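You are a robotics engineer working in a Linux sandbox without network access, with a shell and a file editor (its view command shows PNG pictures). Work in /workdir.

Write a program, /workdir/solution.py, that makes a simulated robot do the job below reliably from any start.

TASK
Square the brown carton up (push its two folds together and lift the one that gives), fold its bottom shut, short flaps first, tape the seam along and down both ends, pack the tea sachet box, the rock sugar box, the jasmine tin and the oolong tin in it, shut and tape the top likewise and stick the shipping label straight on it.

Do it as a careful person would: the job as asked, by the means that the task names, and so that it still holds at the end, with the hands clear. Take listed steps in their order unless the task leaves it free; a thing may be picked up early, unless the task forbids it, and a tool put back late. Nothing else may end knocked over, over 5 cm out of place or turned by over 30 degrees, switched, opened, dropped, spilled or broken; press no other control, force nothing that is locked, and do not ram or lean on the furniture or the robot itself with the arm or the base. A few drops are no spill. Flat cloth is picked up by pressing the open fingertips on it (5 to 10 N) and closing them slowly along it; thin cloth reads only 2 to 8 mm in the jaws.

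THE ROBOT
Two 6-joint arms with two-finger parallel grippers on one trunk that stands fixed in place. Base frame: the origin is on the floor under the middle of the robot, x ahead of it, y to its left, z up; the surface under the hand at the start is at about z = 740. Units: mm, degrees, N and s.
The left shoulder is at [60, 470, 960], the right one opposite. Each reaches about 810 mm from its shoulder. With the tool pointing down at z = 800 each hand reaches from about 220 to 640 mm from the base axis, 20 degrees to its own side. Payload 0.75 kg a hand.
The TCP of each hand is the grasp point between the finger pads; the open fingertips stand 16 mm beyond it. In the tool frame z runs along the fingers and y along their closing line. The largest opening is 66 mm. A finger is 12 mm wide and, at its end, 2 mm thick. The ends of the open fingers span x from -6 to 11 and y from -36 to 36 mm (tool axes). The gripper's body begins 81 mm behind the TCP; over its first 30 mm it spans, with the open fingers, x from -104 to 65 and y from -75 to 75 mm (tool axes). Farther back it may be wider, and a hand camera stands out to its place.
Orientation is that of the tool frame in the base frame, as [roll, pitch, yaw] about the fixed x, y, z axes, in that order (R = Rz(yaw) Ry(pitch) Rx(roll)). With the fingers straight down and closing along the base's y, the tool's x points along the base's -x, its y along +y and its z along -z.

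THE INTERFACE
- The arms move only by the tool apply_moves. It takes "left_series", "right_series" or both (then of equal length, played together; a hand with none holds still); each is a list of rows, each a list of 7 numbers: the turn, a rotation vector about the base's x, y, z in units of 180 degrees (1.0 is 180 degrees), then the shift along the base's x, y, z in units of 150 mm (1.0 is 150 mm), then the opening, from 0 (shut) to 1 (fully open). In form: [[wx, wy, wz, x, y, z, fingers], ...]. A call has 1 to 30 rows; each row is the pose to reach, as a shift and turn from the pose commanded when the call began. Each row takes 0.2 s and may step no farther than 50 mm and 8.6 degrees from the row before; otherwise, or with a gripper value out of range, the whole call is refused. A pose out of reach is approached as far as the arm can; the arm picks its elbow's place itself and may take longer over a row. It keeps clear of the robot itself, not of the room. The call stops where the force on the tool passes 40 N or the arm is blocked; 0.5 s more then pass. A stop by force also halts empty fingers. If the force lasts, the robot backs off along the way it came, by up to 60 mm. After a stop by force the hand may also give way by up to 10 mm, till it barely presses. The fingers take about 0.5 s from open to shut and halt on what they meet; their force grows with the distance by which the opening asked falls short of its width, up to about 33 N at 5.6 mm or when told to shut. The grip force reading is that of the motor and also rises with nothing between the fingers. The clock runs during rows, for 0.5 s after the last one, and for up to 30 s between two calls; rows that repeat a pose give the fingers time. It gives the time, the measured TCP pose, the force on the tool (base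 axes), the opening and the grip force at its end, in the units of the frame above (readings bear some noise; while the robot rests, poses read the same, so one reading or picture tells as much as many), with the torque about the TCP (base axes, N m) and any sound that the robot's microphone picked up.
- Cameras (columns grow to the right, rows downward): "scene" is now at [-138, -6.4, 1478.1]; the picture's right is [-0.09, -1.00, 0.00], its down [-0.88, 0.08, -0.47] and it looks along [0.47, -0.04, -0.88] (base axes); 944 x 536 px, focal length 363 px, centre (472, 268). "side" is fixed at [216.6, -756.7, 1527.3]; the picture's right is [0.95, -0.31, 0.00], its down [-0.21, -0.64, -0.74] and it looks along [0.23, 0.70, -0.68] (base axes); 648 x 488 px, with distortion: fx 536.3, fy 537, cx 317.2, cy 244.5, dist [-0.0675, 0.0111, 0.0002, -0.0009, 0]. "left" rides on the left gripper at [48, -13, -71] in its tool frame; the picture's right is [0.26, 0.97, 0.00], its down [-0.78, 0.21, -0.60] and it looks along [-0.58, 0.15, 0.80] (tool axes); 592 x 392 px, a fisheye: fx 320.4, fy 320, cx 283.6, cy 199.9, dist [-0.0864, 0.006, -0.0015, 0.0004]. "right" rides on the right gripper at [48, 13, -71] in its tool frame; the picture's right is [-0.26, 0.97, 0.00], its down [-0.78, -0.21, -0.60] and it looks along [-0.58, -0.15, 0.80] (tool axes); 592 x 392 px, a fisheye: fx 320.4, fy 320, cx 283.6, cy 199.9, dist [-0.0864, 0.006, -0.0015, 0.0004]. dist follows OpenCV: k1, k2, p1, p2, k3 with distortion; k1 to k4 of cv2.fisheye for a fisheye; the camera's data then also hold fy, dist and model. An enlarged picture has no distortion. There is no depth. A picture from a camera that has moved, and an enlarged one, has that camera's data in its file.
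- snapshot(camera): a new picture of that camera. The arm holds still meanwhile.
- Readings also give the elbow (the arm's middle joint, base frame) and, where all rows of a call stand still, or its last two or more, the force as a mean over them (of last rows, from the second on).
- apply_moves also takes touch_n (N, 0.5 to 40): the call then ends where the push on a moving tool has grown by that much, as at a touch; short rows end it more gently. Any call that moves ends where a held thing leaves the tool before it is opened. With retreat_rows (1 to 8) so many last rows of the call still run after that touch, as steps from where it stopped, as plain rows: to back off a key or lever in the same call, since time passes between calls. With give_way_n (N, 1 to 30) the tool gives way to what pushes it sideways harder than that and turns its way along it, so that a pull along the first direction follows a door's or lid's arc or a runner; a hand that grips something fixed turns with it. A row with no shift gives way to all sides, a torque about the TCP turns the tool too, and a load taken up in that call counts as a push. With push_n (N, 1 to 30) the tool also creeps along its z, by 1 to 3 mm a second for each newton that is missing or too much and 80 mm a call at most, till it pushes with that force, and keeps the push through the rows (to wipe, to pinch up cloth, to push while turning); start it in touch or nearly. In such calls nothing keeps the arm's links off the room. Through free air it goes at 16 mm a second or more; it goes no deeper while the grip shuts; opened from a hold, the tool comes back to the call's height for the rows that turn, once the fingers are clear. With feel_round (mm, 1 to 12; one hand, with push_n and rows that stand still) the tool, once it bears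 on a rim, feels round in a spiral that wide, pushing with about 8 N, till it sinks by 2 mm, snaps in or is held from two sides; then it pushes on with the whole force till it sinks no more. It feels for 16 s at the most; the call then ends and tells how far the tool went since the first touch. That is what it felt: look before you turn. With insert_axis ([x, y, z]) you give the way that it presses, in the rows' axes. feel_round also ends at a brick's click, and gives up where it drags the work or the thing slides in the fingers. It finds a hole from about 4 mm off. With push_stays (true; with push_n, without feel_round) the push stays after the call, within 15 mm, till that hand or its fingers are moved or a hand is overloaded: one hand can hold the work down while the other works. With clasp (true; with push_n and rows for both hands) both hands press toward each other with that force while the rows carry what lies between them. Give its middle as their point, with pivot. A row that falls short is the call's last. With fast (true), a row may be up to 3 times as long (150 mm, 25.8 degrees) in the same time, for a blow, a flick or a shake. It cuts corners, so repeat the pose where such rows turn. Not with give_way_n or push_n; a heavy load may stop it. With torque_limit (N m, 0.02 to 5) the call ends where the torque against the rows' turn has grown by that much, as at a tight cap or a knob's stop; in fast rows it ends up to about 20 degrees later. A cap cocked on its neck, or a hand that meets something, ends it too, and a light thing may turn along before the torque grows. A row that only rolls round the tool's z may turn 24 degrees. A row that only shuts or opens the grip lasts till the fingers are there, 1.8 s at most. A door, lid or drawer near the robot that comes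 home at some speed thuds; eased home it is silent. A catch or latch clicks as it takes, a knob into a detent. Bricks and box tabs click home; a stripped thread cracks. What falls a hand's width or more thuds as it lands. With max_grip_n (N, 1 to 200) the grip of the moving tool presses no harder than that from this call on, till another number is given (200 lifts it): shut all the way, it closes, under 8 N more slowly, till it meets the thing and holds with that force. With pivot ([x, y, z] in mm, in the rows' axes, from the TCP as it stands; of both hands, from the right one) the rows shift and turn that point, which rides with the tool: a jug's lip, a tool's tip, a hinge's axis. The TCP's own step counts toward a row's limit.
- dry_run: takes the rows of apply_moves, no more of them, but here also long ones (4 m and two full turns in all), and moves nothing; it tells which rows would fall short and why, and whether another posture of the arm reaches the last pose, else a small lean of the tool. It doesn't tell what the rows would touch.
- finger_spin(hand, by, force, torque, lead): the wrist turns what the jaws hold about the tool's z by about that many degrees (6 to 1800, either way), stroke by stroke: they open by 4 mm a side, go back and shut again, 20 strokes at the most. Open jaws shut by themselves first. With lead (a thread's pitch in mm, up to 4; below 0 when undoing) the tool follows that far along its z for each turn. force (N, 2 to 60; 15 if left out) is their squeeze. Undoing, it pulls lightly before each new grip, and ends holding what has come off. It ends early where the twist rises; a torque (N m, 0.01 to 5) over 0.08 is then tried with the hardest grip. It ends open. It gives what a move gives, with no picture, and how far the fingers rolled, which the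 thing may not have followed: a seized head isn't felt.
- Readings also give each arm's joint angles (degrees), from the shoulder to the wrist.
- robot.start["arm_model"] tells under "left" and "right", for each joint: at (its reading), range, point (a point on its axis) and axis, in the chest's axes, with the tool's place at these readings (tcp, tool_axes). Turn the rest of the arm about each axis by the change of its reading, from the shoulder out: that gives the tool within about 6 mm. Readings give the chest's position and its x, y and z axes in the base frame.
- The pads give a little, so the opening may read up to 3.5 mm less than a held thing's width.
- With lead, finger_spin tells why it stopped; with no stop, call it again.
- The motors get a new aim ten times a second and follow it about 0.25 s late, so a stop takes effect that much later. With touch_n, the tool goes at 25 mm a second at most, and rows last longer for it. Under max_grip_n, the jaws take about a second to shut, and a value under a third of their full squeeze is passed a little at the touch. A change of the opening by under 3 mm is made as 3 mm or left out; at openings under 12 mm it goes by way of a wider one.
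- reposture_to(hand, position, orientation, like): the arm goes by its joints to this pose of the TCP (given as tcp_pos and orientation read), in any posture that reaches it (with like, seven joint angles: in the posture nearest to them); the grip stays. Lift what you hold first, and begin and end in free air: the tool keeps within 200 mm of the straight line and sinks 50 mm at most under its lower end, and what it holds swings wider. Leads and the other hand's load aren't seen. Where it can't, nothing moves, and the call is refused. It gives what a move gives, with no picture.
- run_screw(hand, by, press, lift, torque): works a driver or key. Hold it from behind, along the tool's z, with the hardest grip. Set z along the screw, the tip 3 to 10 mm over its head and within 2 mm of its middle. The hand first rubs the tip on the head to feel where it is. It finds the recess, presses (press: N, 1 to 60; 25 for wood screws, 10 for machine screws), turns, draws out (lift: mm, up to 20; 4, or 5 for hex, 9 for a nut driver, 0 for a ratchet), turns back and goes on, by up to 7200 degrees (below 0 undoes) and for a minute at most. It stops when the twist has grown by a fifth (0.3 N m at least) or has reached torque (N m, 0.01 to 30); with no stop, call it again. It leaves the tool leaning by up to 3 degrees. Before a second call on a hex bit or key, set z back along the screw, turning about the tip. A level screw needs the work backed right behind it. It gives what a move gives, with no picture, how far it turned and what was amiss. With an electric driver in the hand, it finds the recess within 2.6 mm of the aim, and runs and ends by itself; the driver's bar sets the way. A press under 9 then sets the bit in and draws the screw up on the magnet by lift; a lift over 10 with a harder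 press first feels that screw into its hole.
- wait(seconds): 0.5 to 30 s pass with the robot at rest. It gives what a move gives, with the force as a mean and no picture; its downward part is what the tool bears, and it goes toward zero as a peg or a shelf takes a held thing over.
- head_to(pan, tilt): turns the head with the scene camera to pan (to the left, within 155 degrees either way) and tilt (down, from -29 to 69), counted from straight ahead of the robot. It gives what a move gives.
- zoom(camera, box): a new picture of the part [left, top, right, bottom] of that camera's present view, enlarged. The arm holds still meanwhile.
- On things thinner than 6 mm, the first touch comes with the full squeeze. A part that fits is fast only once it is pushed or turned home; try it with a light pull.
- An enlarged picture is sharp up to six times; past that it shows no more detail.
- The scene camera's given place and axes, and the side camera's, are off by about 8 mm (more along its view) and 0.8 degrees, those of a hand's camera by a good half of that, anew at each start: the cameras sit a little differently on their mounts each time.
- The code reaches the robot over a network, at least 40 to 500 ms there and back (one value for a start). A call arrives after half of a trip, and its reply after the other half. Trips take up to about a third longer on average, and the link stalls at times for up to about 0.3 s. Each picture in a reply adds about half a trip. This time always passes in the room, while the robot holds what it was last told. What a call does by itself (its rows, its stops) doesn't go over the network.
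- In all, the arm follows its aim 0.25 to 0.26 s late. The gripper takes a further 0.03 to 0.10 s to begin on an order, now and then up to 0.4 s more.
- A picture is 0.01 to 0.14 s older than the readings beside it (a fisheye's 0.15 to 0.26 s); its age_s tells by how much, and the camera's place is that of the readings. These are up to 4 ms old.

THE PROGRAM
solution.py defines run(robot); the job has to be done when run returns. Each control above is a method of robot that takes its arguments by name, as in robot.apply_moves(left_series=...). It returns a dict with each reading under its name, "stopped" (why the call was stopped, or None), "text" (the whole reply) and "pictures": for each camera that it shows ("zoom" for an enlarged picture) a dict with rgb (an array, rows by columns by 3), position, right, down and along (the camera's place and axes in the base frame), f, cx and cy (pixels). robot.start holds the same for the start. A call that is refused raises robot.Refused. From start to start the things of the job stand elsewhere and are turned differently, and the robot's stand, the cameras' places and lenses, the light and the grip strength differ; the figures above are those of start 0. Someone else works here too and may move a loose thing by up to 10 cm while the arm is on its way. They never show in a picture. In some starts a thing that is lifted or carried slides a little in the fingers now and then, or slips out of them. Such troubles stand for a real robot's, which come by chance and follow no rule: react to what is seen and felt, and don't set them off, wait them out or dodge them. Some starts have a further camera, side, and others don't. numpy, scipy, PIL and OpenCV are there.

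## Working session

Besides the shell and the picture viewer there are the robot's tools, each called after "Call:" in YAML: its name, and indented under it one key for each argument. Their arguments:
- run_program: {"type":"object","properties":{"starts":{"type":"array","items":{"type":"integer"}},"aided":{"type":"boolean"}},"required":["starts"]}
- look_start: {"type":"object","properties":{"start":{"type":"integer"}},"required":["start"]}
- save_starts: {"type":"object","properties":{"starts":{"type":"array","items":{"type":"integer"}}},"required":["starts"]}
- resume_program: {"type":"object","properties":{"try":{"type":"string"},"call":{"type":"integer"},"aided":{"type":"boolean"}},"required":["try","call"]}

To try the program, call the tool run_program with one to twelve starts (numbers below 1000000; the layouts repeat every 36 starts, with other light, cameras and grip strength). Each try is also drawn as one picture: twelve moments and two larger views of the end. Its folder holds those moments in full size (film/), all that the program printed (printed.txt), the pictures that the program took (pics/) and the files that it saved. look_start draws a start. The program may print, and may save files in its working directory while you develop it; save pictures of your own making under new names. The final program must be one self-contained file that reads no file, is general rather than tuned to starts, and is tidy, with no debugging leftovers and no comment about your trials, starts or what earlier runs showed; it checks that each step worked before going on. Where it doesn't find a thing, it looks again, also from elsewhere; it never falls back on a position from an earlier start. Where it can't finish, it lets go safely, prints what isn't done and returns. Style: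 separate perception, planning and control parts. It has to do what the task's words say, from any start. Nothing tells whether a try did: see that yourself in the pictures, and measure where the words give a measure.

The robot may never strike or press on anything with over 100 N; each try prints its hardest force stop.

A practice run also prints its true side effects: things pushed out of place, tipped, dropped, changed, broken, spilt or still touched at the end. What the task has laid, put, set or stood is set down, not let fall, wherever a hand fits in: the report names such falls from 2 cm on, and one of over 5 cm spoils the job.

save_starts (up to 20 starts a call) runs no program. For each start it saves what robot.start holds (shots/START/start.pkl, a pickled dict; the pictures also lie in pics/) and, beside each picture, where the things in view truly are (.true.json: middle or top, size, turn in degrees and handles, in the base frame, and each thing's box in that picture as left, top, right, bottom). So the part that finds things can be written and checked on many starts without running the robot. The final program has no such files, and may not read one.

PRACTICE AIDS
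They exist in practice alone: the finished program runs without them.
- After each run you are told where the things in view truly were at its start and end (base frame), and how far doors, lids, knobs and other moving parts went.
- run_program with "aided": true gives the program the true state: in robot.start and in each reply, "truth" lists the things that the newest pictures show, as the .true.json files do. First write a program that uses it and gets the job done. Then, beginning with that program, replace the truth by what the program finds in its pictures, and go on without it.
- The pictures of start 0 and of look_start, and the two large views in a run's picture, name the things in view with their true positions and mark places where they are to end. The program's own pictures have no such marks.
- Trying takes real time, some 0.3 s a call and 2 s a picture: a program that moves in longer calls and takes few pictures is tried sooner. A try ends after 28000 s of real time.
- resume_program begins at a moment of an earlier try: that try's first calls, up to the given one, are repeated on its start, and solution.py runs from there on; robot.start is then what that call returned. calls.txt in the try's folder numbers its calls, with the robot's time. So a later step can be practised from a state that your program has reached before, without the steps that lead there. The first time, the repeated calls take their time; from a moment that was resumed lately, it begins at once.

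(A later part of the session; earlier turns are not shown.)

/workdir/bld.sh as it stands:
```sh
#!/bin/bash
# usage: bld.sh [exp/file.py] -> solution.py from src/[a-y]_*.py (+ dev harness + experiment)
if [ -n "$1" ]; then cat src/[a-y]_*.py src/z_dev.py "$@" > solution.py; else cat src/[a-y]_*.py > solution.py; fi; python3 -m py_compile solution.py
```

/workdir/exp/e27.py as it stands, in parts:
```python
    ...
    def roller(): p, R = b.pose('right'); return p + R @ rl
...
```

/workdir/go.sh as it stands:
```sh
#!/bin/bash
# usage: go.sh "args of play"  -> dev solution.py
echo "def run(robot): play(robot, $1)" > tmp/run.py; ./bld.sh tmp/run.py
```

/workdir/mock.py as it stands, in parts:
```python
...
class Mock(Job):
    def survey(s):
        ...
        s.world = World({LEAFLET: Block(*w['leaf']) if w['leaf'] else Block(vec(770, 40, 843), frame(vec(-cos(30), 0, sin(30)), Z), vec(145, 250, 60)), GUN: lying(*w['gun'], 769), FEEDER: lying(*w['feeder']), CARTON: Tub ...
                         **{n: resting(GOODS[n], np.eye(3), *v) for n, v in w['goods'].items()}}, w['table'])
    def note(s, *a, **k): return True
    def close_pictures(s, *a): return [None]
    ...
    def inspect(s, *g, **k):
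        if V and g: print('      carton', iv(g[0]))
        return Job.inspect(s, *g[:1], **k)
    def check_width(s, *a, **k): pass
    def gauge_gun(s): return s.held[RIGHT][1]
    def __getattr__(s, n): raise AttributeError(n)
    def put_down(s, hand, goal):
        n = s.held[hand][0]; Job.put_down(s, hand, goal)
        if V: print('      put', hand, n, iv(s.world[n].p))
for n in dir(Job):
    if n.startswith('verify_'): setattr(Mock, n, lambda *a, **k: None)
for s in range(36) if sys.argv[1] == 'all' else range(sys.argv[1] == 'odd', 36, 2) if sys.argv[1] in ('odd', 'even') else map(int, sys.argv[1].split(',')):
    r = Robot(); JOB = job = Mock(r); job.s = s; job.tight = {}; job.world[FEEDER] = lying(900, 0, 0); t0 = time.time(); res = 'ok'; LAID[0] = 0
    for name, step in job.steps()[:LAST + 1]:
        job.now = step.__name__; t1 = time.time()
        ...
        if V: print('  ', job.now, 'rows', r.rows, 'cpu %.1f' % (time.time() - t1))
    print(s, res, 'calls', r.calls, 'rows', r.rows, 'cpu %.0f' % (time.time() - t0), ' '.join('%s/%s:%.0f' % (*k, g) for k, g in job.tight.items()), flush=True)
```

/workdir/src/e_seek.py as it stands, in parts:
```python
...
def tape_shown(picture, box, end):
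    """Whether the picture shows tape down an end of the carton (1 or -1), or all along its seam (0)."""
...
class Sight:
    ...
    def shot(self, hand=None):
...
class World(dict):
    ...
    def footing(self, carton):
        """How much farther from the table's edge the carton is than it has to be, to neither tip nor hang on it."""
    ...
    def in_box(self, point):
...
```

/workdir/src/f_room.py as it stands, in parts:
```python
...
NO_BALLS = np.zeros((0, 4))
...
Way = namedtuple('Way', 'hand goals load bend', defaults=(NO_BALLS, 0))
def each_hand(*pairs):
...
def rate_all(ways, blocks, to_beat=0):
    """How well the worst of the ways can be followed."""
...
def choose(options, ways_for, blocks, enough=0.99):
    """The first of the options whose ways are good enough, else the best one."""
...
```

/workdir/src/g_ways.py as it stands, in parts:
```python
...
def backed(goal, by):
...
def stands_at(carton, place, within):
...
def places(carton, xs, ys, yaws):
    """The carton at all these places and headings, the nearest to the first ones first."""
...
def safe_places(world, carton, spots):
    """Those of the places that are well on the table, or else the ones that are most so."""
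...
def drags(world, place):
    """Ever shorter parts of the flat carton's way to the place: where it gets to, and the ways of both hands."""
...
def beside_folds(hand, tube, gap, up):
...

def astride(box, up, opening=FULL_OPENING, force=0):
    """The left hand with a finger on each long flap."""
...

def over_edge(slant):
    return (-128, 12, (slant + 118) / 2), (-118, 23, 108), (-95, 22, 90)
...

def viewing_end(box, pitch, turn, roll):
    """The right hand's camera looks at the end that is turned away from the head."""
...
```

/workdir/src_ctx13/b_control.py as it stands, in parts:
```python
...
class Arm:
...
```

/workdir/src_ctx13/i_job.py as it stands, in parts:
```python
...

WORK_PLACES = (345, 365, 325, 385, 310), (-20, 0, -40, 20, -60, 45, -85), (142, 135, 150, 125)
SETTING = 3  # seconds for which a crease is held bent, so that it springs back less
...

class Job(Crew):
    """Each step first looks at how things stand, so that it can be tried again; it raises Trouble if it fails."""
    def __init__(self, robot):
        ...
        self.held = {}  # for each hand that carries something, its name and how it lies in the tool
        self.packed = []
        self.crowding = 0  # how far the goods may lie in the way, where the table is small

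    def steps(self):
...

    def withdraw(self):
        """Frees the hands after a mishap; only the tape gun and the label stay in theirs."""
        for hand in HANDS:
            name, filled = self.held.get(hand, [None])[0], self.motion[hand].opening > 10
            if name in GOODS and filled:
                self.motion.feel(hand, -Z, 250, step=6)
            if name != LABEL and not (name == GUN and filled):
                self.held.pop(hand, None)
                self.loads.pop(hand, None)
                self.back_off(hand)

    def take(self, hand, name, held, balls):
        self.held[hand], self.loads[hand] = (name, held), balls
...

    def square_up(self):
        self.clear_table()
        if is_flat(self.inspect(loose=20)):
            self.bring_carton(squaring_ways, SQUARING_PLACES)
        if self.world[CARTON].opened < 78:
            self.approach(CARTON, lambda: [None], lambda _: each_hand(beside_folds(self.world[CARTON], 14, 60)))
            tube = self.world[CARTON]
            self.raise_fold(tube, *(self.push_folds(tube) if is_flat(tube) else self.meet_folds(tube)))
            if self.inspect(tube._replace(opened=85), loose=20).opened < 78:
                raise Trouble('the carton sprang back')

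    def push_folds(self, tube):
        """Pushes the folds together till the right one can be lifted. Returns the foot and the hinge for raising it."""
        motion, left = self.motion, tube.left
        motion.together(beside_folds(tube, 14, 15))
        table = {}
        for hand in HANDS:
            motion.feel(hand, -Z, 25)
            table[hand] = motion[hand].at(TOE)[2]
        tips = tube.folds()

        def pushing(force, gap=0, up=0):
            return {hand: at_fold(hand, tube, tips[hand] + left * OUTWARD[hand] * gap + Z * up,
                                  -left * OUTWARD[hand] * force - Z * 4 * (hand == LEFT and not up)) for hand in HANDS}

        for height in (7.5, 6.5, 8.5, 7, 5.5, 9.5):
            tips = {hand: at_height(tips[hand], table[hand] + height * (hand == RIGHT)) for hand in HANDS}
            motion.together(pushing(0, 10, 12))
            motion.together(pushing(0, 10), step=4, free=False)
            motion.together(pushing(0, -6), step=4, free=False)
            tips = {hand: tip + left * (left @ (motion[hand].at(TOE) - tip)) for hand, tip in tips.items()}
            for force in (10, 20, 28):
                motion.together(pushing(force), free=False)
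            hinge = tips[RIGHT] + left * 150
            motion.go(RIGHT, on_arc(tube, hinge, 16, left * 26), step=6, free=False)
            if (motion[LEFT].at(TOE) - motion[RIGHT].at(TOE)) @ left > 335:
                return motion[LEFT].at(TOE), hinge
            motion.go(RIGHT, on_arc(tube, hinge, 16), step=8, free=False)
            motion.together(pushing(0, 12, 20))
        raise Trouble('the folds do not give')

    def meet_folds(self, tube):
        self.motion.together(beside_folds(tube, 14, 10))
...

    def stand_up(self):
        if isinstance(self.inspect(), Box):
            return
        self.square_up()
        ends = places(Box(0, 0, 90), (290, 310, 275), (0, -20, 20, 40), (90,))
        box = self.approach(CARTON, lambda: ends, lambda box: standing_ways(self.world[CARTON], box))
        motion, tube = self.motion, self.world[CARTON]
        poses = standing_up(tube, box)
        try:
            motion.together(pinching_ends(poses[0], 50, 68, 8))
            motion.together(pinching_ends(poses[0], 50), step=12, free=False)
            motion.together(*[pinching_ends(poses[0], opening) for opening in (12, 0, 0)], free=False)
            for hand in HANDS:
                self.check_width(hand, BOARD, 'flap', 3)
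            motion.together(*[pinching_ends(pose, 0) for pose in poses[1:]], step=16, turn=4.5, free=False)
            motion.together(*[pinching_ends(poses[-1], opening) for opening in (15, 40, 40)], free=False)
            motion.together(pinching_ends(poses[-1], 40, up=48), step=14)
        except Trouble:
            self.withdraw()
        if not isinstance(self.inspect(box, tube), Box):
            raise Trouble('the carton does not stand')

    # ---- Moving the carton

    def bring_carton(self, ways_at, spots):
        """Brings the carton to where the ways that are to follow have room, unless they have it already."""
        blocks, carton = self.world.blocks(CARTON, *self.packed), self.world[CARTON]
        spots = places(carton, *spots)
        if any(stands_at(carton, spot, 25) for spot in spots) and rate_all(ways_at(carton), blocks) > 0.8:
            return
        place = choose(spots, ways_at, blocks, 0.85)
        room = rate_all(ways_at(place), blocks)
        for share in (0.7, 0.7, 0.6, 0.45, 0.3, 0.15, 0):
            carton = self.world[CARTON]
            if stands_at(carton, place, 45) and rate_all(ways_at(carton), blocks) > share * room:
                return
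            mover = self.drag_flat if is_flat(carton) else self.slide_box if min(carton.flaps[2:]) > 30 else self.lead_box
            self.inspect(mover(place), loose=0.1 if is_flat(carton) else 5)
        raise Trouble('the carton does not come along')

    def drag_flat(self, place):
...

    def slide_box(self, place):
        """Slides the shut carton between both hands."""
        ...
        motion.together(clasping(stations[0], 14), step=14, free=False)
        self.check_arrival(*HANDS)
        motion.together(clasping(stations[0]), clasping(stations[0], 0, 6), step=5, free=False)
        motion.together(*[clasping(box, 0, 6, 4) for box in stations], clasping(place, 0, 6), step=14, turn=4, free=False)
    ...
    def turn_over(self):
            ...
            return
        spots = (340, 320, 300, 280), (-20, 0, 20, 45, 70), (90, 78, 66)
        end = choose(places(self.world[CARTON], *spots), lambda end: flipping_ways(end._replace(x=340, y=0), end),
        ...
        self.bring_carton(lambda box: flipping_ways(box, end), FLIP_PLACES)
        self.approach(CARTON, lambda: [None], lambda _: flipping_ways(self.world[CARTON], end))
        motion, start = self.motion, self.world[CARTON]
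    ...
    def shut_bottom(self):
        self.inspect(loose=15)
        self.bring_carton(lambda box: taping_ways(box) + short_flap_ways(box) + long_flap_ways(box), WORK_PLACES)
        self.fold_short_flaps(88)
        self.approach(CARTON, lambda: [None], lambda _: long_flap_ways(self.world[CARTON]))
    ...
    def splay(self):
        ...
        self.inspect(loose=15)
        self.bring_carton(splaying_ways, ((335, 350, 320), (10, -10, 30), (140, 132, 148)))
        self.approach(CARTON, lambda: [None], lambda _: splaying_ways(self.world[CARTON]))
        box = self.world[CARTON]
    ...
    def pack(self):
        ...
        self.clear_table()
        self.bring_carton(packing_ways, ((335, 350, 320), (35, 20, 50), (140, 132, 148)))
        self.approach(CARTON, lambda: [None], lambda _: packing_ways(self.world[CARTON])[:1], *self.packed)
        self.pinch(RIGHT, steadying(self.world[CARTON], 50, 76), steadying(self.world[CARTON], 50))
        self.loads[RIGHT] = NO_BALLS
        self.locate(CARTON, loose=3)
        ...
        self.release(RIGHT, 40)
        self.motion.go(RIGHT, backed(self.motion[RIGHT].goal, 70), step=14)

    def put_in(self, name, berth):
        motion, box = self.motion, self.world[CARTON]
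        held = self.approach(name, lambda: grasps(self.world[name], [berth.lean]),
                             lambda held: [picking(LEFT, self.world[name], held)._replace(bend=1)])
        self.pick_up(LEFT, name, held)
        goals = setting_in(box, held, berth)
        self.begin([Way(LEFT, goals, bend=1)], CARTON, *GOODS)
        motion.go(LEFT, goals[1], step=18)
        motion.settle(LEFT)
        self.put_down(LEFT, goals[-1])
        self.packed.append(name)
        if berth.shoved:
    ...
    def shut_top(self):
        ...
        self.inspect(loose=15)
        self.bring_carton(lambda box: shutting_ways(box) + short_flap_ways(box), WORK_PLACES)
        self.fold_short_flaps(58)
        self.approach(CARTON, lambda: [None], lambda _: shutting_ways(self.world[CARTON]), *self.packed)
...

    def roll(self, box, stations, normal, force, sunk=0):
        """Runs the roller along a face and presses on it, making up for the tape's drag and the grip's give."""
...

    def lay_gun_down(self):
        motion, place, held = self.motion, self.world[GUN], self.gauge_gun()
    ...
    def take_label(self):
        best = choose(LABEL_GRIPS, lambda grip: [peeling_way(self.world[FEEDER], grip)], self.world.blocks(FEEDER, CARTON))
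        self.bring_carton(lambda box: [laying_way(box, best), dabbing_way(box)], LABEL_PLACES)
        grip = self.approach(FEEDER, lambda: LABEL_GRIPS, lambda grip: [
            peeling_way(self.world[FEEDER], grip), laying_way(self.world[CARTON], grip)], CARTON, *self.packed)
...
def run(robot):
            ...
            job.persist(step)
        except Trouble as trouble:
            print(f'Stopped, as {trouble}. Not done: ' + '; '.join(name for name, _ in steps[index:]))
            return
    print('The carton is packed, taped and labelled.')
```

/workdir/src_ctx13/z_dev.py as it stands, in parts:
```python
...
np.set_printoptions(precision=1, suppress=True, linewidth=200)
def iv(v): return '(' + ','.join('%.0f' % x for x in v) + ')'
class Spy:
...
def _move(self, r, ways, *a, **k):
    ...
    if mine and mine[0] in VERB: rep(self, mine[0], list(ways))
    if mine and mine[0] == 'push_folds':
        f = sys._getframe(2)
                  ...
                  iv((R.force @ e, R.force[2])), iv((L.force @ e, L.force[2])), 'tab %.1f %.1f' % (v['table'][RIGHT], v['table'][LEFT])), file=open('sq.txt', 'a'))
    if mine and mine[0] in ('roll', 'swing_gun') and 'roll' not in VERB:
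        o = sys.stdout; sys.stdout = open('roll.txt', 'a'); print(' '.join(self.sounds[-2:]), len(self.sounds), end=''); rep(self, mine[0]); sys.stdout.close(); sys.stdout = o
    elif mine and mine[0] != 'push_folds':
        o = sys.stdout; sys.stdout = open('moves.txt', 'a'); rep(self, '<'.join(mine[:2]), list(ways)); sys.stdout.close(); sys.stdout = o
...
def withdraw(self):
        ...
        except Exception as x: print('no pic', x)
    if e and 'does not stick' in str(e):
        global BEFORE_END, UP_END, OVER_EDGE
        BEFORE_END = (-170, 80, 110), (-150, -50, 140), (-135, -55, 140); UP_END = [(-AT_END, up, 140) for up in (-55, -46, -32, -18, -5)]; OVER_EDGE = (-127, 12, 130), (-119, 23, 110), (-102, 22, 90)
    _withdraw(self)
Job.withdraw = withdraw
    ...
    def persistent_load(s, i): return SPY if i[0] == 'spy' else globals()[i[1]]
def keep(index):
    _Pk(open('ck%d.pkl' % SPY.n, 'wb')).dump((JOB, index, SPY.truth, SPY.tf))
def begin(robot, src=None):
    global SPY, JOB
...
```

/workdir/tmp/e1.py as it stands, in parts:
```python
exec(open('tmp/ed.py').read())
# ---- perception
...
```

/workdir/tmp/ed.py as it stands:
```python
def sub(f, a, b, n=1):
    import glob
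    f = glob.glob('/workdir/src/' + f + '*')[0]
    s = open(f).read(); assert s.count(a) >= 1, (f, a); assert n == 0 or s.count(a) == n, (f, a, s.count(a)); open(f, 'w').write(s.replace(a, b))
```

```bash
cd /workdir && cat > tmp/e2.py <<'EOF'
exec(open('tmp/ed.py').read())
def between_marks(f, a, b, new):
    import glob
    f = glob.glob('/workdir/src/' + f + '*')[0]; s = open(f).read(); i = s.index(a); j = s.index(b, i); open(f, 'w').write(s[:i] + new + s[j:])
between_marks('i', "WORK_PLACES =", "class Job", '''# Where the carton may stand for each part of the work: values of x, of y and of its heading, the best ones first.
SQUARING_PLACES = (375, 395, 360), (0, -20, 20, 45, 70), (0, -10, 10, -20)
WORK_PLACES = (350, 368, 332, 385, 315), (-20, 0, -40, 20, -60, 45, -85), (142, 135, 150, 125)
FLIP_PLACES = (350, 370, 330, 390, 310), (-20, 0, 20, 45), (90, 80, 100)
FLIPPED_PLACES = (350, 370, 330, 305, 280), (-20, 0, 20, 45, 70), (90, 78, 66)
OPEN_PLACES = (340, 355, 370, 325), (25, 40, 10, 55, -10), (134, 142, 124)
LABEL_PLACES = (350, 368, 332, 385), (-20, 0, -40, 20), (142, 135, 150, 120, 105)
SETTING = 3  # seconds for which a crease is held bent, so that it springs back less


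''')
between_marks('i', "    def withdraw(self):", "    def take(self", '''    def withdraw(self):
        """Frees the hands after a mishap; only the tape gun and the label stay in theirs."""
        for hand in (RIGHT, LEFT):
            name, filled = self.held.get(hand, [None])[0], self.motion[hand].opening > 10
            if name in GOODS and filled:
                self.motion.feel(hand, -Z, 250, step=6)
            if name != LABEL and not (name == GUN and filled):
                self.held.pop(hand, None)
                self.loads.pop(hand, None)
            self.back_off(hand)

''')
between_marks('i', "    def square_up(self):", "    def meet_folds", '''    def square_up(self):
        self.clear_table()
        for height in (6.5, 5.8, 7.3, 5, 6.5, 8):
            if is_flat(self.inspect(loose=20)):
                self.bring_carton(SQUARING_PLACES, squaring_ways)
            if self.world[CARTON].opened > 78:
                return
            self.approach(CARTON, lambda: [None], lambda _: each_hand(beside_folds(self.world[CARTON], 14, 60)))
            tube = self.world[CARTON]
            if hold := self.push_folds(tube, height) if is_flat(tube) else self.meet_folds(tube):
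                self.raise_fold(tube, *hold)
                self.world[CARTON] = tube._replace(opened=85)
        raise Trouble('the folds do not give')

    def span(self, tube):
        return (self.motion[LEFT].at(TOE) - self.motion[RIGHT].at(TOE)) @ tube.left

    def close_on_folds(self, tube, height):
        """The left fingertips stand on the table; the right ones, at this height, slide the carton up to them."""
        motion, arm = self.motion, self.motion[RIGHT]
        motion.together(beside_folds(tube, 10, 15))
        for hand in HANDS:
            motion.feel(hand, -Z, 25)
        tips = {hand: motion[hand].at(TOE) for hand in HANDS}
        motion.together({LEFT: at_fold(LEFT, tube, tips[LEFT], -Z * 4), RIGHT: at_fold(RIGHT, tube, tips[RIGHT] + Z * 11)},
                        free=False)
        for inward in np.arange(0, 42, 3.5):
            motion.go(RIGHT, at_fold(RIGHT, tube, tips[RIGHT] + tube.left * inward + Z * height), free=False)
            miss = arm.miss(TOE)
            if self.span(tube) < 369 and miss @ tube.left > 4 or self.span(tube) < 355:
                break
            arm.steer(0.7 * (miss if self.span(tube) > 371 else Z * miss[2]))
        return {hand: tip + tube.left * (tube.left @ (motion[hand].at(TOE) - tip)) + Z * height * (hand == RIGHT)
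                for hand, tip in tips.items()}

    def push_folds(self, tube, height):
        """Pushes the folds together and lifts the right one. If it gives, returns the foot and the hinge for raising it."""
        motion, left = self.motion, tube.left
        tips = self.close_on_folds(tube, height)

        def pushing(force):
            return {hand: at_fold(hand, tube, tips[hand], -left * OUTWARD[hand] * force - Z * 5 * (hand == LEFT))
                    for hand in HANDS}

        force = felt = 0
        while felt < 26.5 and force < 36 and self.span(tube) > 353:
            force += np.clip(28.5 - felt, 2, 8)
            motion.together(pushing(force), free=False)
            felt = (motion[LEFT].force - motion[RIGHT].force) @ left / 2
        if self.span(tube) > 353:
            hinge = tips[RIGHT] + left * 150
            motion.go(RIGHT, on_arc(tube, hinge, 16, left * force), step=6, free=False)
            if self.span(tube) > 335:
                return motion[LEFT].at(TOE), hinge
        motion.move({hand: [motion.shifted(hand, by, force=NO_FORCE) for by in (Z * 0, Z * 25 + left * OUTWARD[hand] * 20)]
                     for hand in HANDS}, step=8)

''')
between_marks('i', "    def stand_up(self):", "    def slide_box", '''    def stand_up(self):
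        """Tilts the carton up by its short flaps; that ends close to the robot, so it is then carried to its work place."""
        if isinstance(self.inspect(), Box):
            return
        self.square_up()
        ends = places(Box(0, 0, 90), (290, 310, 275), (0, -20, 20, 40), (90,))
        box = self.approach(CARTON, lambda: ends, lambda box: standing_ways(self.world[CARTON], box))
        motion, tube = self.motion, self.world[CARTON]
        place, _ = self.best_place(box, WORK_PLACES, [
            lambda place, wish=wish: leading_ways(box, place, BY_BOTH_ENDS) + wish(place) for wish in BOTTOM_WISHES])
        poses, ways = standing_up(tube, box), leading_ways(box, place, BY_BOTH_ENDS)
        try:
            motion.together(pinching_ends(poses[0], 50, 68, 8))
            motion.together(pinching_ends(poses[0], 50), step=12, free=False)
            motion.together(*[pinching_ends(poses[0], opening) for opening in (12, 0, 0)], free=False)
            for hand in HANDS:
                self.check_width(hand, BOARD, 'flap', 3)
            motion.together(*[pinching_ends(pose, 0) for pose in poses[1:]], step=16, turn=4.5, free=False)
            for hand, goals, *_ in ways:
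                motion.grip(hand, 26)
                self.pinch(hand, goals[1]._replace(opening=26))
            self.lead(ways)
        except Trouble:
            self.withdraw()
        if not isinstance(self.inspect(place, box, tube), Box):
            raise Trouble('the carton does not stand')

    # ---- Moving the carton

    def best_place(self, carton, spots, wishes):
        """A place with room for the ways that the first wish gives, else the second, and so on; and that wish."""
        options = [(place, wish) for wish in wishes for place in safe_places(self.world, carton, spots)]
        return choose(options, lambda option: option[1](option[0]), self.world.blocks(CARTON, *self.packed), 0.85)

    def bring_carton(self, spots, *wishes):
        """Brings the carton to where the ways that are to follow have room, unless they have it already."""
        blocks, safe = self.world.blocks(CARTON, *self.packed), safe_places(self.world, self.world[CARTON], spots)

        def ready(wish, room):
            carton = self.world[CARTON]
            return (self.world.footing(carton) > min(0, *map(self.world.footing, safe)) - 12
                    and any(stands_at(carton, place, 30) for place in safe) and rate_all(wish(carton), blocks) > room)

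        if ready(wishes[0], 0.7):
            return
        place, wish = self.best_place(self.world[CARTON], spots, wishes)
        room = rate_all(wish(place), blocks)
        for share in (0.7, 0.7, 0.6, 0.45, 0.3, 0.15, 0):
            if ready(wish, share * room):
                return
            carton = self.world[CARTON]
            mover = self.drag_flat if is_flat(carton) else self.slide_box if min(carton.flaps[2:]) > 30 else self.lead_box
            self.inspect(mover(place), loose=0.1 if is_flat(carton) else 5)
        raise Trouble('the carton does not come along')

    def drag_flat(self, place):
        end, ways = self.approach(CARTON, lambda: itertools.islice(drags(self.world, place), 1), lambda option: option[1])
        self.drag(ways)
        return end

    def lead_box(self, place):
        grips = self.approach(CARTON, lambda: flap_grips(self.world[CARTON]),
                              lambda grips: leading_ways(self.world[CARTON], place, grips), *self.packed)
        ways = leading_ways(self.world[CARTON], place, grips)
        for hand, goals, *_ in ways:
            self.motion.go(hand, goals[0])
            self.pinch(hand, goals[1])
        self.lead(ways)
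        return place

    def pinch(self, hand, goal):
        self.motion.go(hand, goal, step=12, free=False)
        self.check_arrival(hand)
        self.motion.go(hand, *[goal._replace(opening=opening) for opening in (12, 0, 0)], free=False, max_grip_n=200)
        self.check_width(hand, BOARD, 'flap', 3)

    def lead(self, ways):
        """Moves the carton by the flaps that the hands hold, and lets go."""
        self.motion.move({hand: goals[2:-1] for hand, goals, *_ in ways}, step=12, turn=4, free=False)
        self.motion.move({hand: [goals[-2]._replace(opening=30)] * 2 for hand, goals, *_ in ways}, free=False)
        self.motion.move({hand: goals[-1:] for hand, goals, *_ in ways}, step=12)

''')
sub('i', """        self.check_arrival(*HANDS)
        motion.together(clasping(stations[0]),""", """        self.check_arrival(*HANDS, within=15)
        motion.together(clasping(stations[0]),""")
between_marks('i', "        spots = (340, 320, 300, 280)", "        self.approach(CARTON, lambda: [None], lambda _: flipping_ways", '''        end, _ = self.best_place(self.world[CARTON]._replace(rim=UPRIGHT), FLIPPED_PLACES, [
            lambda end: flipping_ways(end._replace(x=350, y=0), end)])
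        self.bring_carton(FLIP_PLACES, lambda box: flipping_ways(box, end))
''')
sub('i', "        self.bring_carton(lambda box: taping_ways(box) + short_flap_ways(box) + long_flap_ways(box), WORK_PLACES)\n",
         "        self.bring_carton(WORK_PLACES, *BOTTOM_WISHES)\n")
sub('i', "        self.bring_carton(splaying_ways, ((335, 350, 320), (10, -10, 30), (140, 132, 148)))\n",
         "        self.bring_carton(OPEN_PLACES, lambda box: splaying_ways(box) + packing_ways(box._replace(near=-45)), splaying_ways)\n")
sub('i', "        self.bring_carton(packing_ways, ((335, 350, 320), (35, 20, 50), (140, 132, 148)))\n",
         "        self.bring_carton(OPEN_PLACES, packing_ways)\n")
sub('i', "        self.pinch(RIGHT, steadying(self.world[CARTON], 50, 76), steadying(self.world[CARTON], 50))\n",
         "        self.motion.go(RIGHT, steadying(self.world[CARTON], 50, 76))\n        self.pinch(RIGHT, steadying(self.world[CARTON], 50))\n")
sub('i', """        self.motion.go(RIGHT, backed(self.motion[RIGHT].goal, 70), step=14)
""", """        self.motion.go(RIGHT, backed(self.motion[RIGHT].goal, 70), step=14)
        self.check_contents()

    def check_contents(self):
        \"\"\"What doesn't show in the carton may be hidden by its walls, so it only counts as left out if it is seen elsewhere.\"\"\"
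        self.inspect()
        picture, = self.close_pictures(CARTON)
        self.take_stock(*[name for name, kind in GOODS.items()
                          if not any(map(self.world.in_box, picture.patches(kind.paint, FLOOR + 2 * kind.half[2], 150)))])
        self.packed = [name for name in GOODS if self.world.in_box(self.world[name].p)]
        if self.unpacked():
            raise Trouble(f'the {self.unpacked()[0]} is not in the carton')
""")
sub('i', "        self.bring_carton(lambda box: shutting_ways(box) + short_flap_ways(box), WORK_PLACES)\n",
         "        self.bring_carton(WORK_PLACES, *TOP_WISHES)\n")
sub('i', "        self.bring_carton(lambda box: [laying_way(box, best), dabbing_way(box)], LABEL_PLACES)\n",
         "        self.bring_carton(LABEL_PLACES, lambda box: [laying_way(box, best), dabbing_way(box)])\n")
between_marks('i', "    def roll(self, box", "    def lay_gun_down", '''    def aim_gun(self, box, stations):
        """Makes up for the gun's turn in the hand as far as the arm can then still follow the stations."""
        held = self.gauge_gun()
        for share in (1, 0.7, 0.4, 0):
            self.roller = partial(rolling, box, eased(held, share))
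            if self.motion.reaches({RIGHT: [self.roller(*station) for station in stations]}):
                return
        raise Unreachable('the tape gun has turned too far in the hand')

    def roll(self, stations, normal, force, sunk=0):
        """Runs the roller along a face and presses on it, making up for the tape's drag and the grip's give."""
        arm = self.motion[RIGHT]
        for station in stations:
            goal = self.roller(*station)
            for _ in range(3):
                self.motion.go(RIGHT, goal._replace(p=goal.p - normal * sunk, force=-normal * force),
                               step=6, turn=3.5, free=False)
                miss = arm.miss(goal.point)
                sunk = np.clip(sunk + 0.7 * miss @ normal, -8, 18)
                arm.steer(0.7 * (miss - normal * (miss @ normal)))
                if np.linalg.norm(miss) < 7:
                    break
            if np.linalg.norm(miss) > 14:
                raise Trouble('the tape gun is off its track')
        return sunk

    def swing_gun(self, box, stations, trim):
        """Takes the roller through the air; of what was steered since the trim was taken, only the sideways part stays."""
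        arm = self.motion[RIGHT]
        arm.steer(trim - arm.trim[0] + box.across * ((arm.trim[0] - trim) @ box.across))
        self.motion.go(RIGHT, *[self.roller(*station) for station in stations], step=8, turn=4, free=False)

    def tape(self):
        if RIGHT in self.held:
            self.lay_gun_down()
        if self.is_taped():
            return
        self.bring_carton(WORK_PLACES, *TAPING_WISHES[1:])
        self.take_gun()
        motion, held = self.motion, self.gauge_gun()
        slant = self.approach(CARTON, lambda: SLANTS, lambda slant: taping_ways(self.world[CARTON], slant, held),
                              GUN, *self.packed)
        box = self.world[CARTON]
        motion.go(LEFT, astride(box, 75))
        motion.settle(LEFT)
        self.loads[LEFT] = NO_BALLS
        motion.go(LEFT, *[astride(box, *station) for station in PRESSING_FLAPS], step=8, free=False)
        self.check_arrival(LEFT, within=12)
        self.world[CARTON] = box.folded(90, 90, 90, 90)
        box = self.locate(CARTON)
        self.run_tape(box, slant)
        motion.go(LEFT, motion.shifted(LEFT, Z * 70, force=NO_FORCE), step=10)
        del self.loads[LEFT]
        self.begin([Way(RIGHT, [self.roller(-250, 110, 100)], bend=-1)], GUN)
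        self.lay_gun_down()
        if not self.is_taped():
            raise Trouble('the tape does not run along the seam and down both ends')

    def is_taped(self):
        box = self.inspect(loose=(1, 1, 20, 20))
        near, = self.close_pictures(CARTON)
        if min(box.far, box.near) < 80 or not (tape_shown(near, box, 0) and tape_shown(near, box, 1)):
            return False
        options = itertools.product((35, 50), (0, 25, -25, 45), (0, 90, -90, 180))
        option = choose(options, lambda option: [Way(RIGHT, [viewing_end(box, *option)] * 2)], self.world.blocks())
        self.begin([Way(RIGHT, [viewing_end(box, *option)] * 2)])
        return tape_shown(self.sight.picture(self.sight.shot(RIGHT)), box, -1)

    def run_tape(self, box, slant):
        """Up one end, along the seam and down the other end, where the tape is cut."""
        motion = self.motion
        trim = self.start_tape(box, slant)
        self.swing_gun(box, over_edge(slant), trim)
        self.aim_gun(box, from_edge(box))
        sunk = self.roll(FIRST_HALF, Z, 7)
        motion.go(LEFT, motion.shifted(LEFT, Z * 45, force=NO_FORCE), step=10)
        motion.go(LEFT, motion.shifted(LEFT, box.across * 110 + Z * 10), beside_tape(box, 40))
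        motion.go(LEFT, beside_tape(box, 2), beside_tape(box, 0, 12), step=8, free=False)
        self.roll(SECOND_HALF, Z, 7, sunk)
        self.swing_gun(box, OFF_EDGE, trim)
        self.roll(OFF_EDGE[-1:], NO_FORCE, 0)
        sunk = self.roll(down_end(box), box.along, 6)
        motion.sounds.clear()
        for cut in CUTS:
            sunk = self.roll([cut], box.along, 4, sunk)
            if 'snap' in motion.sounds:
                break
        self.swing_gun(box, AFTER_END[:1], trim)
        motion.go(RIGHT, *[self.roller(*station) for station in AFTER_END[1:]])

    def start_tape(self, box, slant):
        """Rolls up the first end, harder each time, till the tape is heard to run. Returns the arm's trim in free air."""
        motion, (off, near) = self.motion, before_end(slant)
        motion.go(RIGHT, *[rolling(box, self.held[RIGHT][1], *station) for station in (ABOVE_END, off)])
        for force in (6.5, 8, 9.5):
            self.aim_gun(box, [near, *up_end(slant), *over_edge(slant)])
            motion.go(RIGHT, self.roller(*near))
            motion.settle(RIGHT, within=2)
            trim = motion[RIGHT].trim[0]
            motion.sounds.clear()
            sunk = self.roll(up_end(slant), -box.along, force)
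            self.roll([top_of_end(slant, sunk)], -box.along, force, sunk)
            if motion.sounds.count('rip') > 1:
                return trim
            self.swing_gun(box, [(-140, -15, slant), off], trim)
        raise Trouble('the tape does not stick')

''')
sub('i', """        self.packed = []
""", """        self.packed = []
        self.roller = None  # gives the right hand's goal for a station of the tape's run
""")
sub('g_ways', '''def over_edge(slant):''', '''def top_of_end(slant, sunk):
    """The deeper the hand seems to have sunk into the end, the more the gun has twisted, and the lower the roller is."""
    return -AT_END, 0.9 * max(sunk - 2, 0) - 10, slant


def over_edge(slant):''')
sub('g_ways', '''def astride(box, up, opening=FULL_OPENING, force=0):''', '''PRESSING_FLAPS = (45, FULL_OPENING, 0), (32, 64, 5), (15, 56, 12), (0, 52, 12)


def astride(box, up, opening=FULL_OPENING, force=0):''')
sub('g_ways', '''def viewing_end(''', '''# What a work place should have room for, best with the tape gun at a flat slant.
TAPING_WISHES = [partial(taping_ways, slant=slant) for slant in SLANTS[1:]]
BOTTOM_WISHES = [lambda box, taping=taping: taping(box) + short_flap_ways(box) + long_flap_ways(box)
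                 for taping in TAPING_WISHES]
TOP_WISHES = [lambda box, taping=taping: taping(box) + shutting_ways(box) + short_flap_ways(box)
              for taping in (*TAPING_WISHES, lambda box: [])]


def viewing_end(''')
sub('i', """        except Trouble as trouble:
            print(f'Stopped, as {trouble}. Not done: ' + '; '.join(name for name, _ in steps[index:]))
""", """        except Trouble as trouble:
            job.give_up()
            print(f'Stopped, as {trouble}. Not done: ' + '; '.join(name for name, _ in steps[index:]))
""")
sub('i', "    def take(self, hand, name, held, balls):", """    def give_up(self):
        with contextlib.suppress(Trouble):
            if self.held.get(RIGHT, [None])[0] == GUN:
                self.lay_gun_down()
            self.park()

    def take(self, hand, name, held, balls):""")
EOF
python3 tmp/e2.py; sed -n 1,22p src/a_geom.py; grep -n "def lay_gun_down" -A20 src/i_job.py
```

```text
"""Erects, packs, tapes and labels a carton with two arms.

The parts are: geometry and the arm's model, control, perception, planning, and the job's steps.
Lengths are in mm, angles in degrees and forces in N, all in the robot's base frame.
"""
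import copy
import itertools
import math
from collections import namedtuple
from functools import partial

import cv2
import numpy as np
from scipy import ndimage, optimize
from scipy.spatial.transform import Rotation


# ======================================================================================
# Geometry and the arm's model
# ======================================================================================

X, Y, Z = np.eye(3)
586:    def lay_gun_down(self):
587-        motion, place, held = self.motion, self.world[GUN], self.gauge_gun()
588-
589-        def way(option):
590-            turn, lean, spin = option
591-            goals = raising(place._replace(R=rot(Z, turn) @ place.R), held, lean, spin, 0)[::-1]
592-            return Way(RIGHT, goals + [raised(goals[-1], 75)._replace(opening=50)], gun_balls(held), -1)
593-
594-        options = itertools.product((0, 8, -8), (16, 10), (-45, -25, -65))
595-        goals = way(option := choose(options, lambda option: [way(option)], self.world.blocks(GUN))).goals
596-        self.begin([way(option)], GUN)
597-        motion.settle(RIGHT)
598-        motion.go(RIGHT, *goals[1:-1], step=15, free=False)
599-        motion.grip(RIGHT, 30)
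600-        self.release(RIGHT, 50)
601-        motion.go(RIGHT, goals[-1], step=20)
602-        self.locate(GUN, [RIGHT])
603-
604-    # ---- The label
605-
606-    def label(self):
```

```bash
cd /workdir && cat > tmp/e3.py <<'EOF'
exec(open('tmp/ed.py').read())
sub('a_', "import copy\n", "import contextlib\nimport copy\n")
sub('i', """            turn, lean, spin = option
            goals = raising(place._replace(R=rot(Z, turn) @ place.R), held, lean, spin, 0)[::-1]
""", """            share, turn, lean, spin = option
            goals = raising(place._replace(R=rot(Z, turn) @ place.R), eased(held, share), lean, spin, 0)[::-1]
""")
sub('i', """        options = itertools.product((0, 8, -8), (16, 10), (-45, -25, -65))
        goals = way(option := choose(options, lambda option: [way(option)], self.world.blocks(GUN))).goals
""", """        options = itertools.product((1, 0.6), (0, 8, -8, 18, -18), (16, 10), (-45, -25, -65))
        goals = way(option := choose(options, lambda option: [way(option)], self.world.blocks(GUN), 0.6)).goals
""")
sub('z', "def keep(index):\n", "def keep(index):\n    JOB.roller = None\n")
s = open('src/z_dev.py').read()
i = s.index("    if e and 'does not stick' in str(e):"); j = s.index("    _withdraw(self)")
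s = s[:i] + s[j:]
i = s.index("    if mine and mine[0] == 'push_folds':"); j = s.index("    if mine and mine[0] in ('roll', 'swing_gun') and")
s = s[:i] + """    if mine and mine[0] in ('push_folds', 'close_on_folds'):
        L, R = self[LEFT], self[RIGHT]; e = JOB.world[CARTON].left
        print('[%d] %s ff%.0f R%.1f/%.1f L%.1f gap%.1f miss%.1f FR%s FL%s' % (SPY.n, mine[0][:5], np.linalg.norm(R.goal.force), R.at(TOE)[2] - TABLE, R.at(TOE)[2] + R.miss(TOE)[2] - TABLE, L.at(TOE)[2] - TABLE, (L.at(TOE) - R.at(TOE)) @ e, R.miss(TOE) @ e,
              iv((R.force @ e, R.force[2])), iv((L.force @ e, L.force[2]))), file=open('sq.txt', 'a'))
""" + s[j:]
s = s.replace("elif mine and mine[0] != 'push_folds':", "elif mine and mine[0] not in ('push_folds', 'close_on_folds'):")
s += """
def _pf(self, r, tube, height): print('  [%d] push h%.1f %s' % (SPY.n, height, 'OK' if r else 'slipped'))
wrapm(Job, 'push_folds', _pf)
_best = Job.best_place
def best_place(self, carton, spots, wishes):
    t0 = time.process_time(); place, wish = _best(self, carton, spots, wishes)
    print('  [%d] place %s wish %d/%d rate %.2f footing %.0f cpu %.0f' % (SPY.n, iv(place[:3]), list(wishes).index(wish), len(wishes), rate_all(wish(place), self.world.blocks(CARTON, *self.packed)), self.world.footing(place), time.process_time() - t0)); return place, wish
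Job.best_place = best_place
_st = Job.start_tape
def start_tape(self, box, slant): print('  [%d] slant %d' % (SPY.n, slant)); return _st(self, box, slant)
Job.start_tape = start_tape
def _cc(self, r): savepic('packed%d' % SPY.n, self.close_pictures(CARTON)[0].view)
wrapm(Job, 'check_contents', _cc)
"""
open('src/z_dev.py', 'w').write(s)
s = open('mock.py').read()
s = s.replace("    def check_width(s, *a, **k): pass\n", """    def check_width(s, *a, **k): pass
    def check_contents(s): pass
    def span(s, tube): return 362
    def close_on_folds(s, tube, height): s.motion.together(beside_folds(tube, 10, 15)); s.motion.together(beside_folds(tube, 0, 3)); return tube.folds()
    def best_place(s, carton, spots, wishes):
        place, wish = Job.best_place(s, carton, spots, wishes); r = rate_all(wish(place), s.world.blocks(CARTON, *s.packed))
        s.notes += ' %s%s%s%s' % (s.now[:6], iv(place[:3]), list(wishes).index(wish) or '', '' if r > .8 else '!%.1f' % r); return place, wish
    def start_tape(s, box, slant): s.notes += ' S%d' % slant; return Job.start_tape(s, box, slant)
    def lead_box(s, p): s.notes += ' lead'; return Job.lead_box(s, p)
    def slide_box(s, p): s.notes += ' slide'; return Job.slide_box(s, p)
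""").replace("job.tight = {};", "job.tight = {}; job.notes = '';").replace("for k, g in job.tight.items()), flush", "for k, g in job.tight.items()), job.notes, flush")
s = s.replace("w['table'])\n    def note", "w['table'] + np.float32([EDGE, 0]))\n    def note").replace("def iv(v)", "EDGE = next((int(a[2:]) for a in sys.argv if a.startswith('-e')), 0)\ndef iv(v)")
s = s.replace("        return Job.inspect(s, *g[:1], **k)", "        return Job.inspect(s, *g[:1], **k)")
open('mock.py', 'w').write(s)
EOF
python3 tmp/e3.py; export OMP_NUM_THREADS=1; (timeout 500 python3 mock.py 21,26,0 > tmp/a.txt 2>&1 & timeout 500 python3 mock.py 6,34,4 > tmp/b.txt 2>&1; wait); cat tmp/a.txt tmp/b.txt
```

```text
21 ok calls 612 rows 7110 cpu 47 shut_bottom/arms:-0 splay/arms:-8 shut_top/arms:-1  square(375,0,0)!0.5 stand_(368,-20,142) S150 turn_o(370,-20,90) turn_o(390,-20,90) slide splay(370,40,134) lead shut_t(368,-20,142) lead S150
26 ok calls 587 rows 6845 cpu 161 shut_bottom/arms:-0 splay/arms:-8 shut_top/arms:-1  square(375,0,0)!0.5 stand_(315,-20,135) S142 turn_o(350,-20,90) turn_o(350,-20,90) slide splay(340,25,134) lead shut_t(350,-20,142)3 lead tape(350,45,150)1 slide S125
0 ok calls 622 rows 7236 cpu 73 shut_bottom/arms:-0 splay/arms:-8 shut_top/arms:-1  square(375,0,0)!0.5 stand_(350,-20,142) S150 turn_o(350,-20,90) turn_o(350,-20,90) slide splay(340,25,134) lead shut_t(350,-20,142) lead S150
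6 ok calls 603 rows 6982 cpu 50 shut_bottom/arms:-0 splay/arms:-8 shut_top/arms:-1  square(375,0,0)!0.5 stand_(350,-20,142) S150 turn_o(350,-20,90) turn_o(350,-20,90) slide splay(340,25,134) lead shut_t(350,0,142)1 lead S134
34 ok calls 607 rows 6967 cpu 80 shut_bottom/arms:-0 splay/arms:-8 shut_top/arms:-1  square(375,0,0)!0.5 stand_(350,-20,142) S150 turn_o(350,-20,90) turn_o(350,-20,90) slide splay(340,25,134) lead shut_t(350,0,142) lead S142
4 ok calls 596 rows 6938 cpu 78 shut_bottom/arms:-0 splay/arms:-8 shut_top/arms:-1  square(375,0,0)!0.5 stand_(350,-20,142) S150 turn_o(350,-20,90) turn_o(350,-20,90) slide splay(340,25,134) lead shut_t(332,-20,142) lead S134
```

```bash
cd /workdir && ./go.sh "tries=3" && python3 -c "import ast;ast.parse(open('solution.py').read())"
```

```text
(no output)
```

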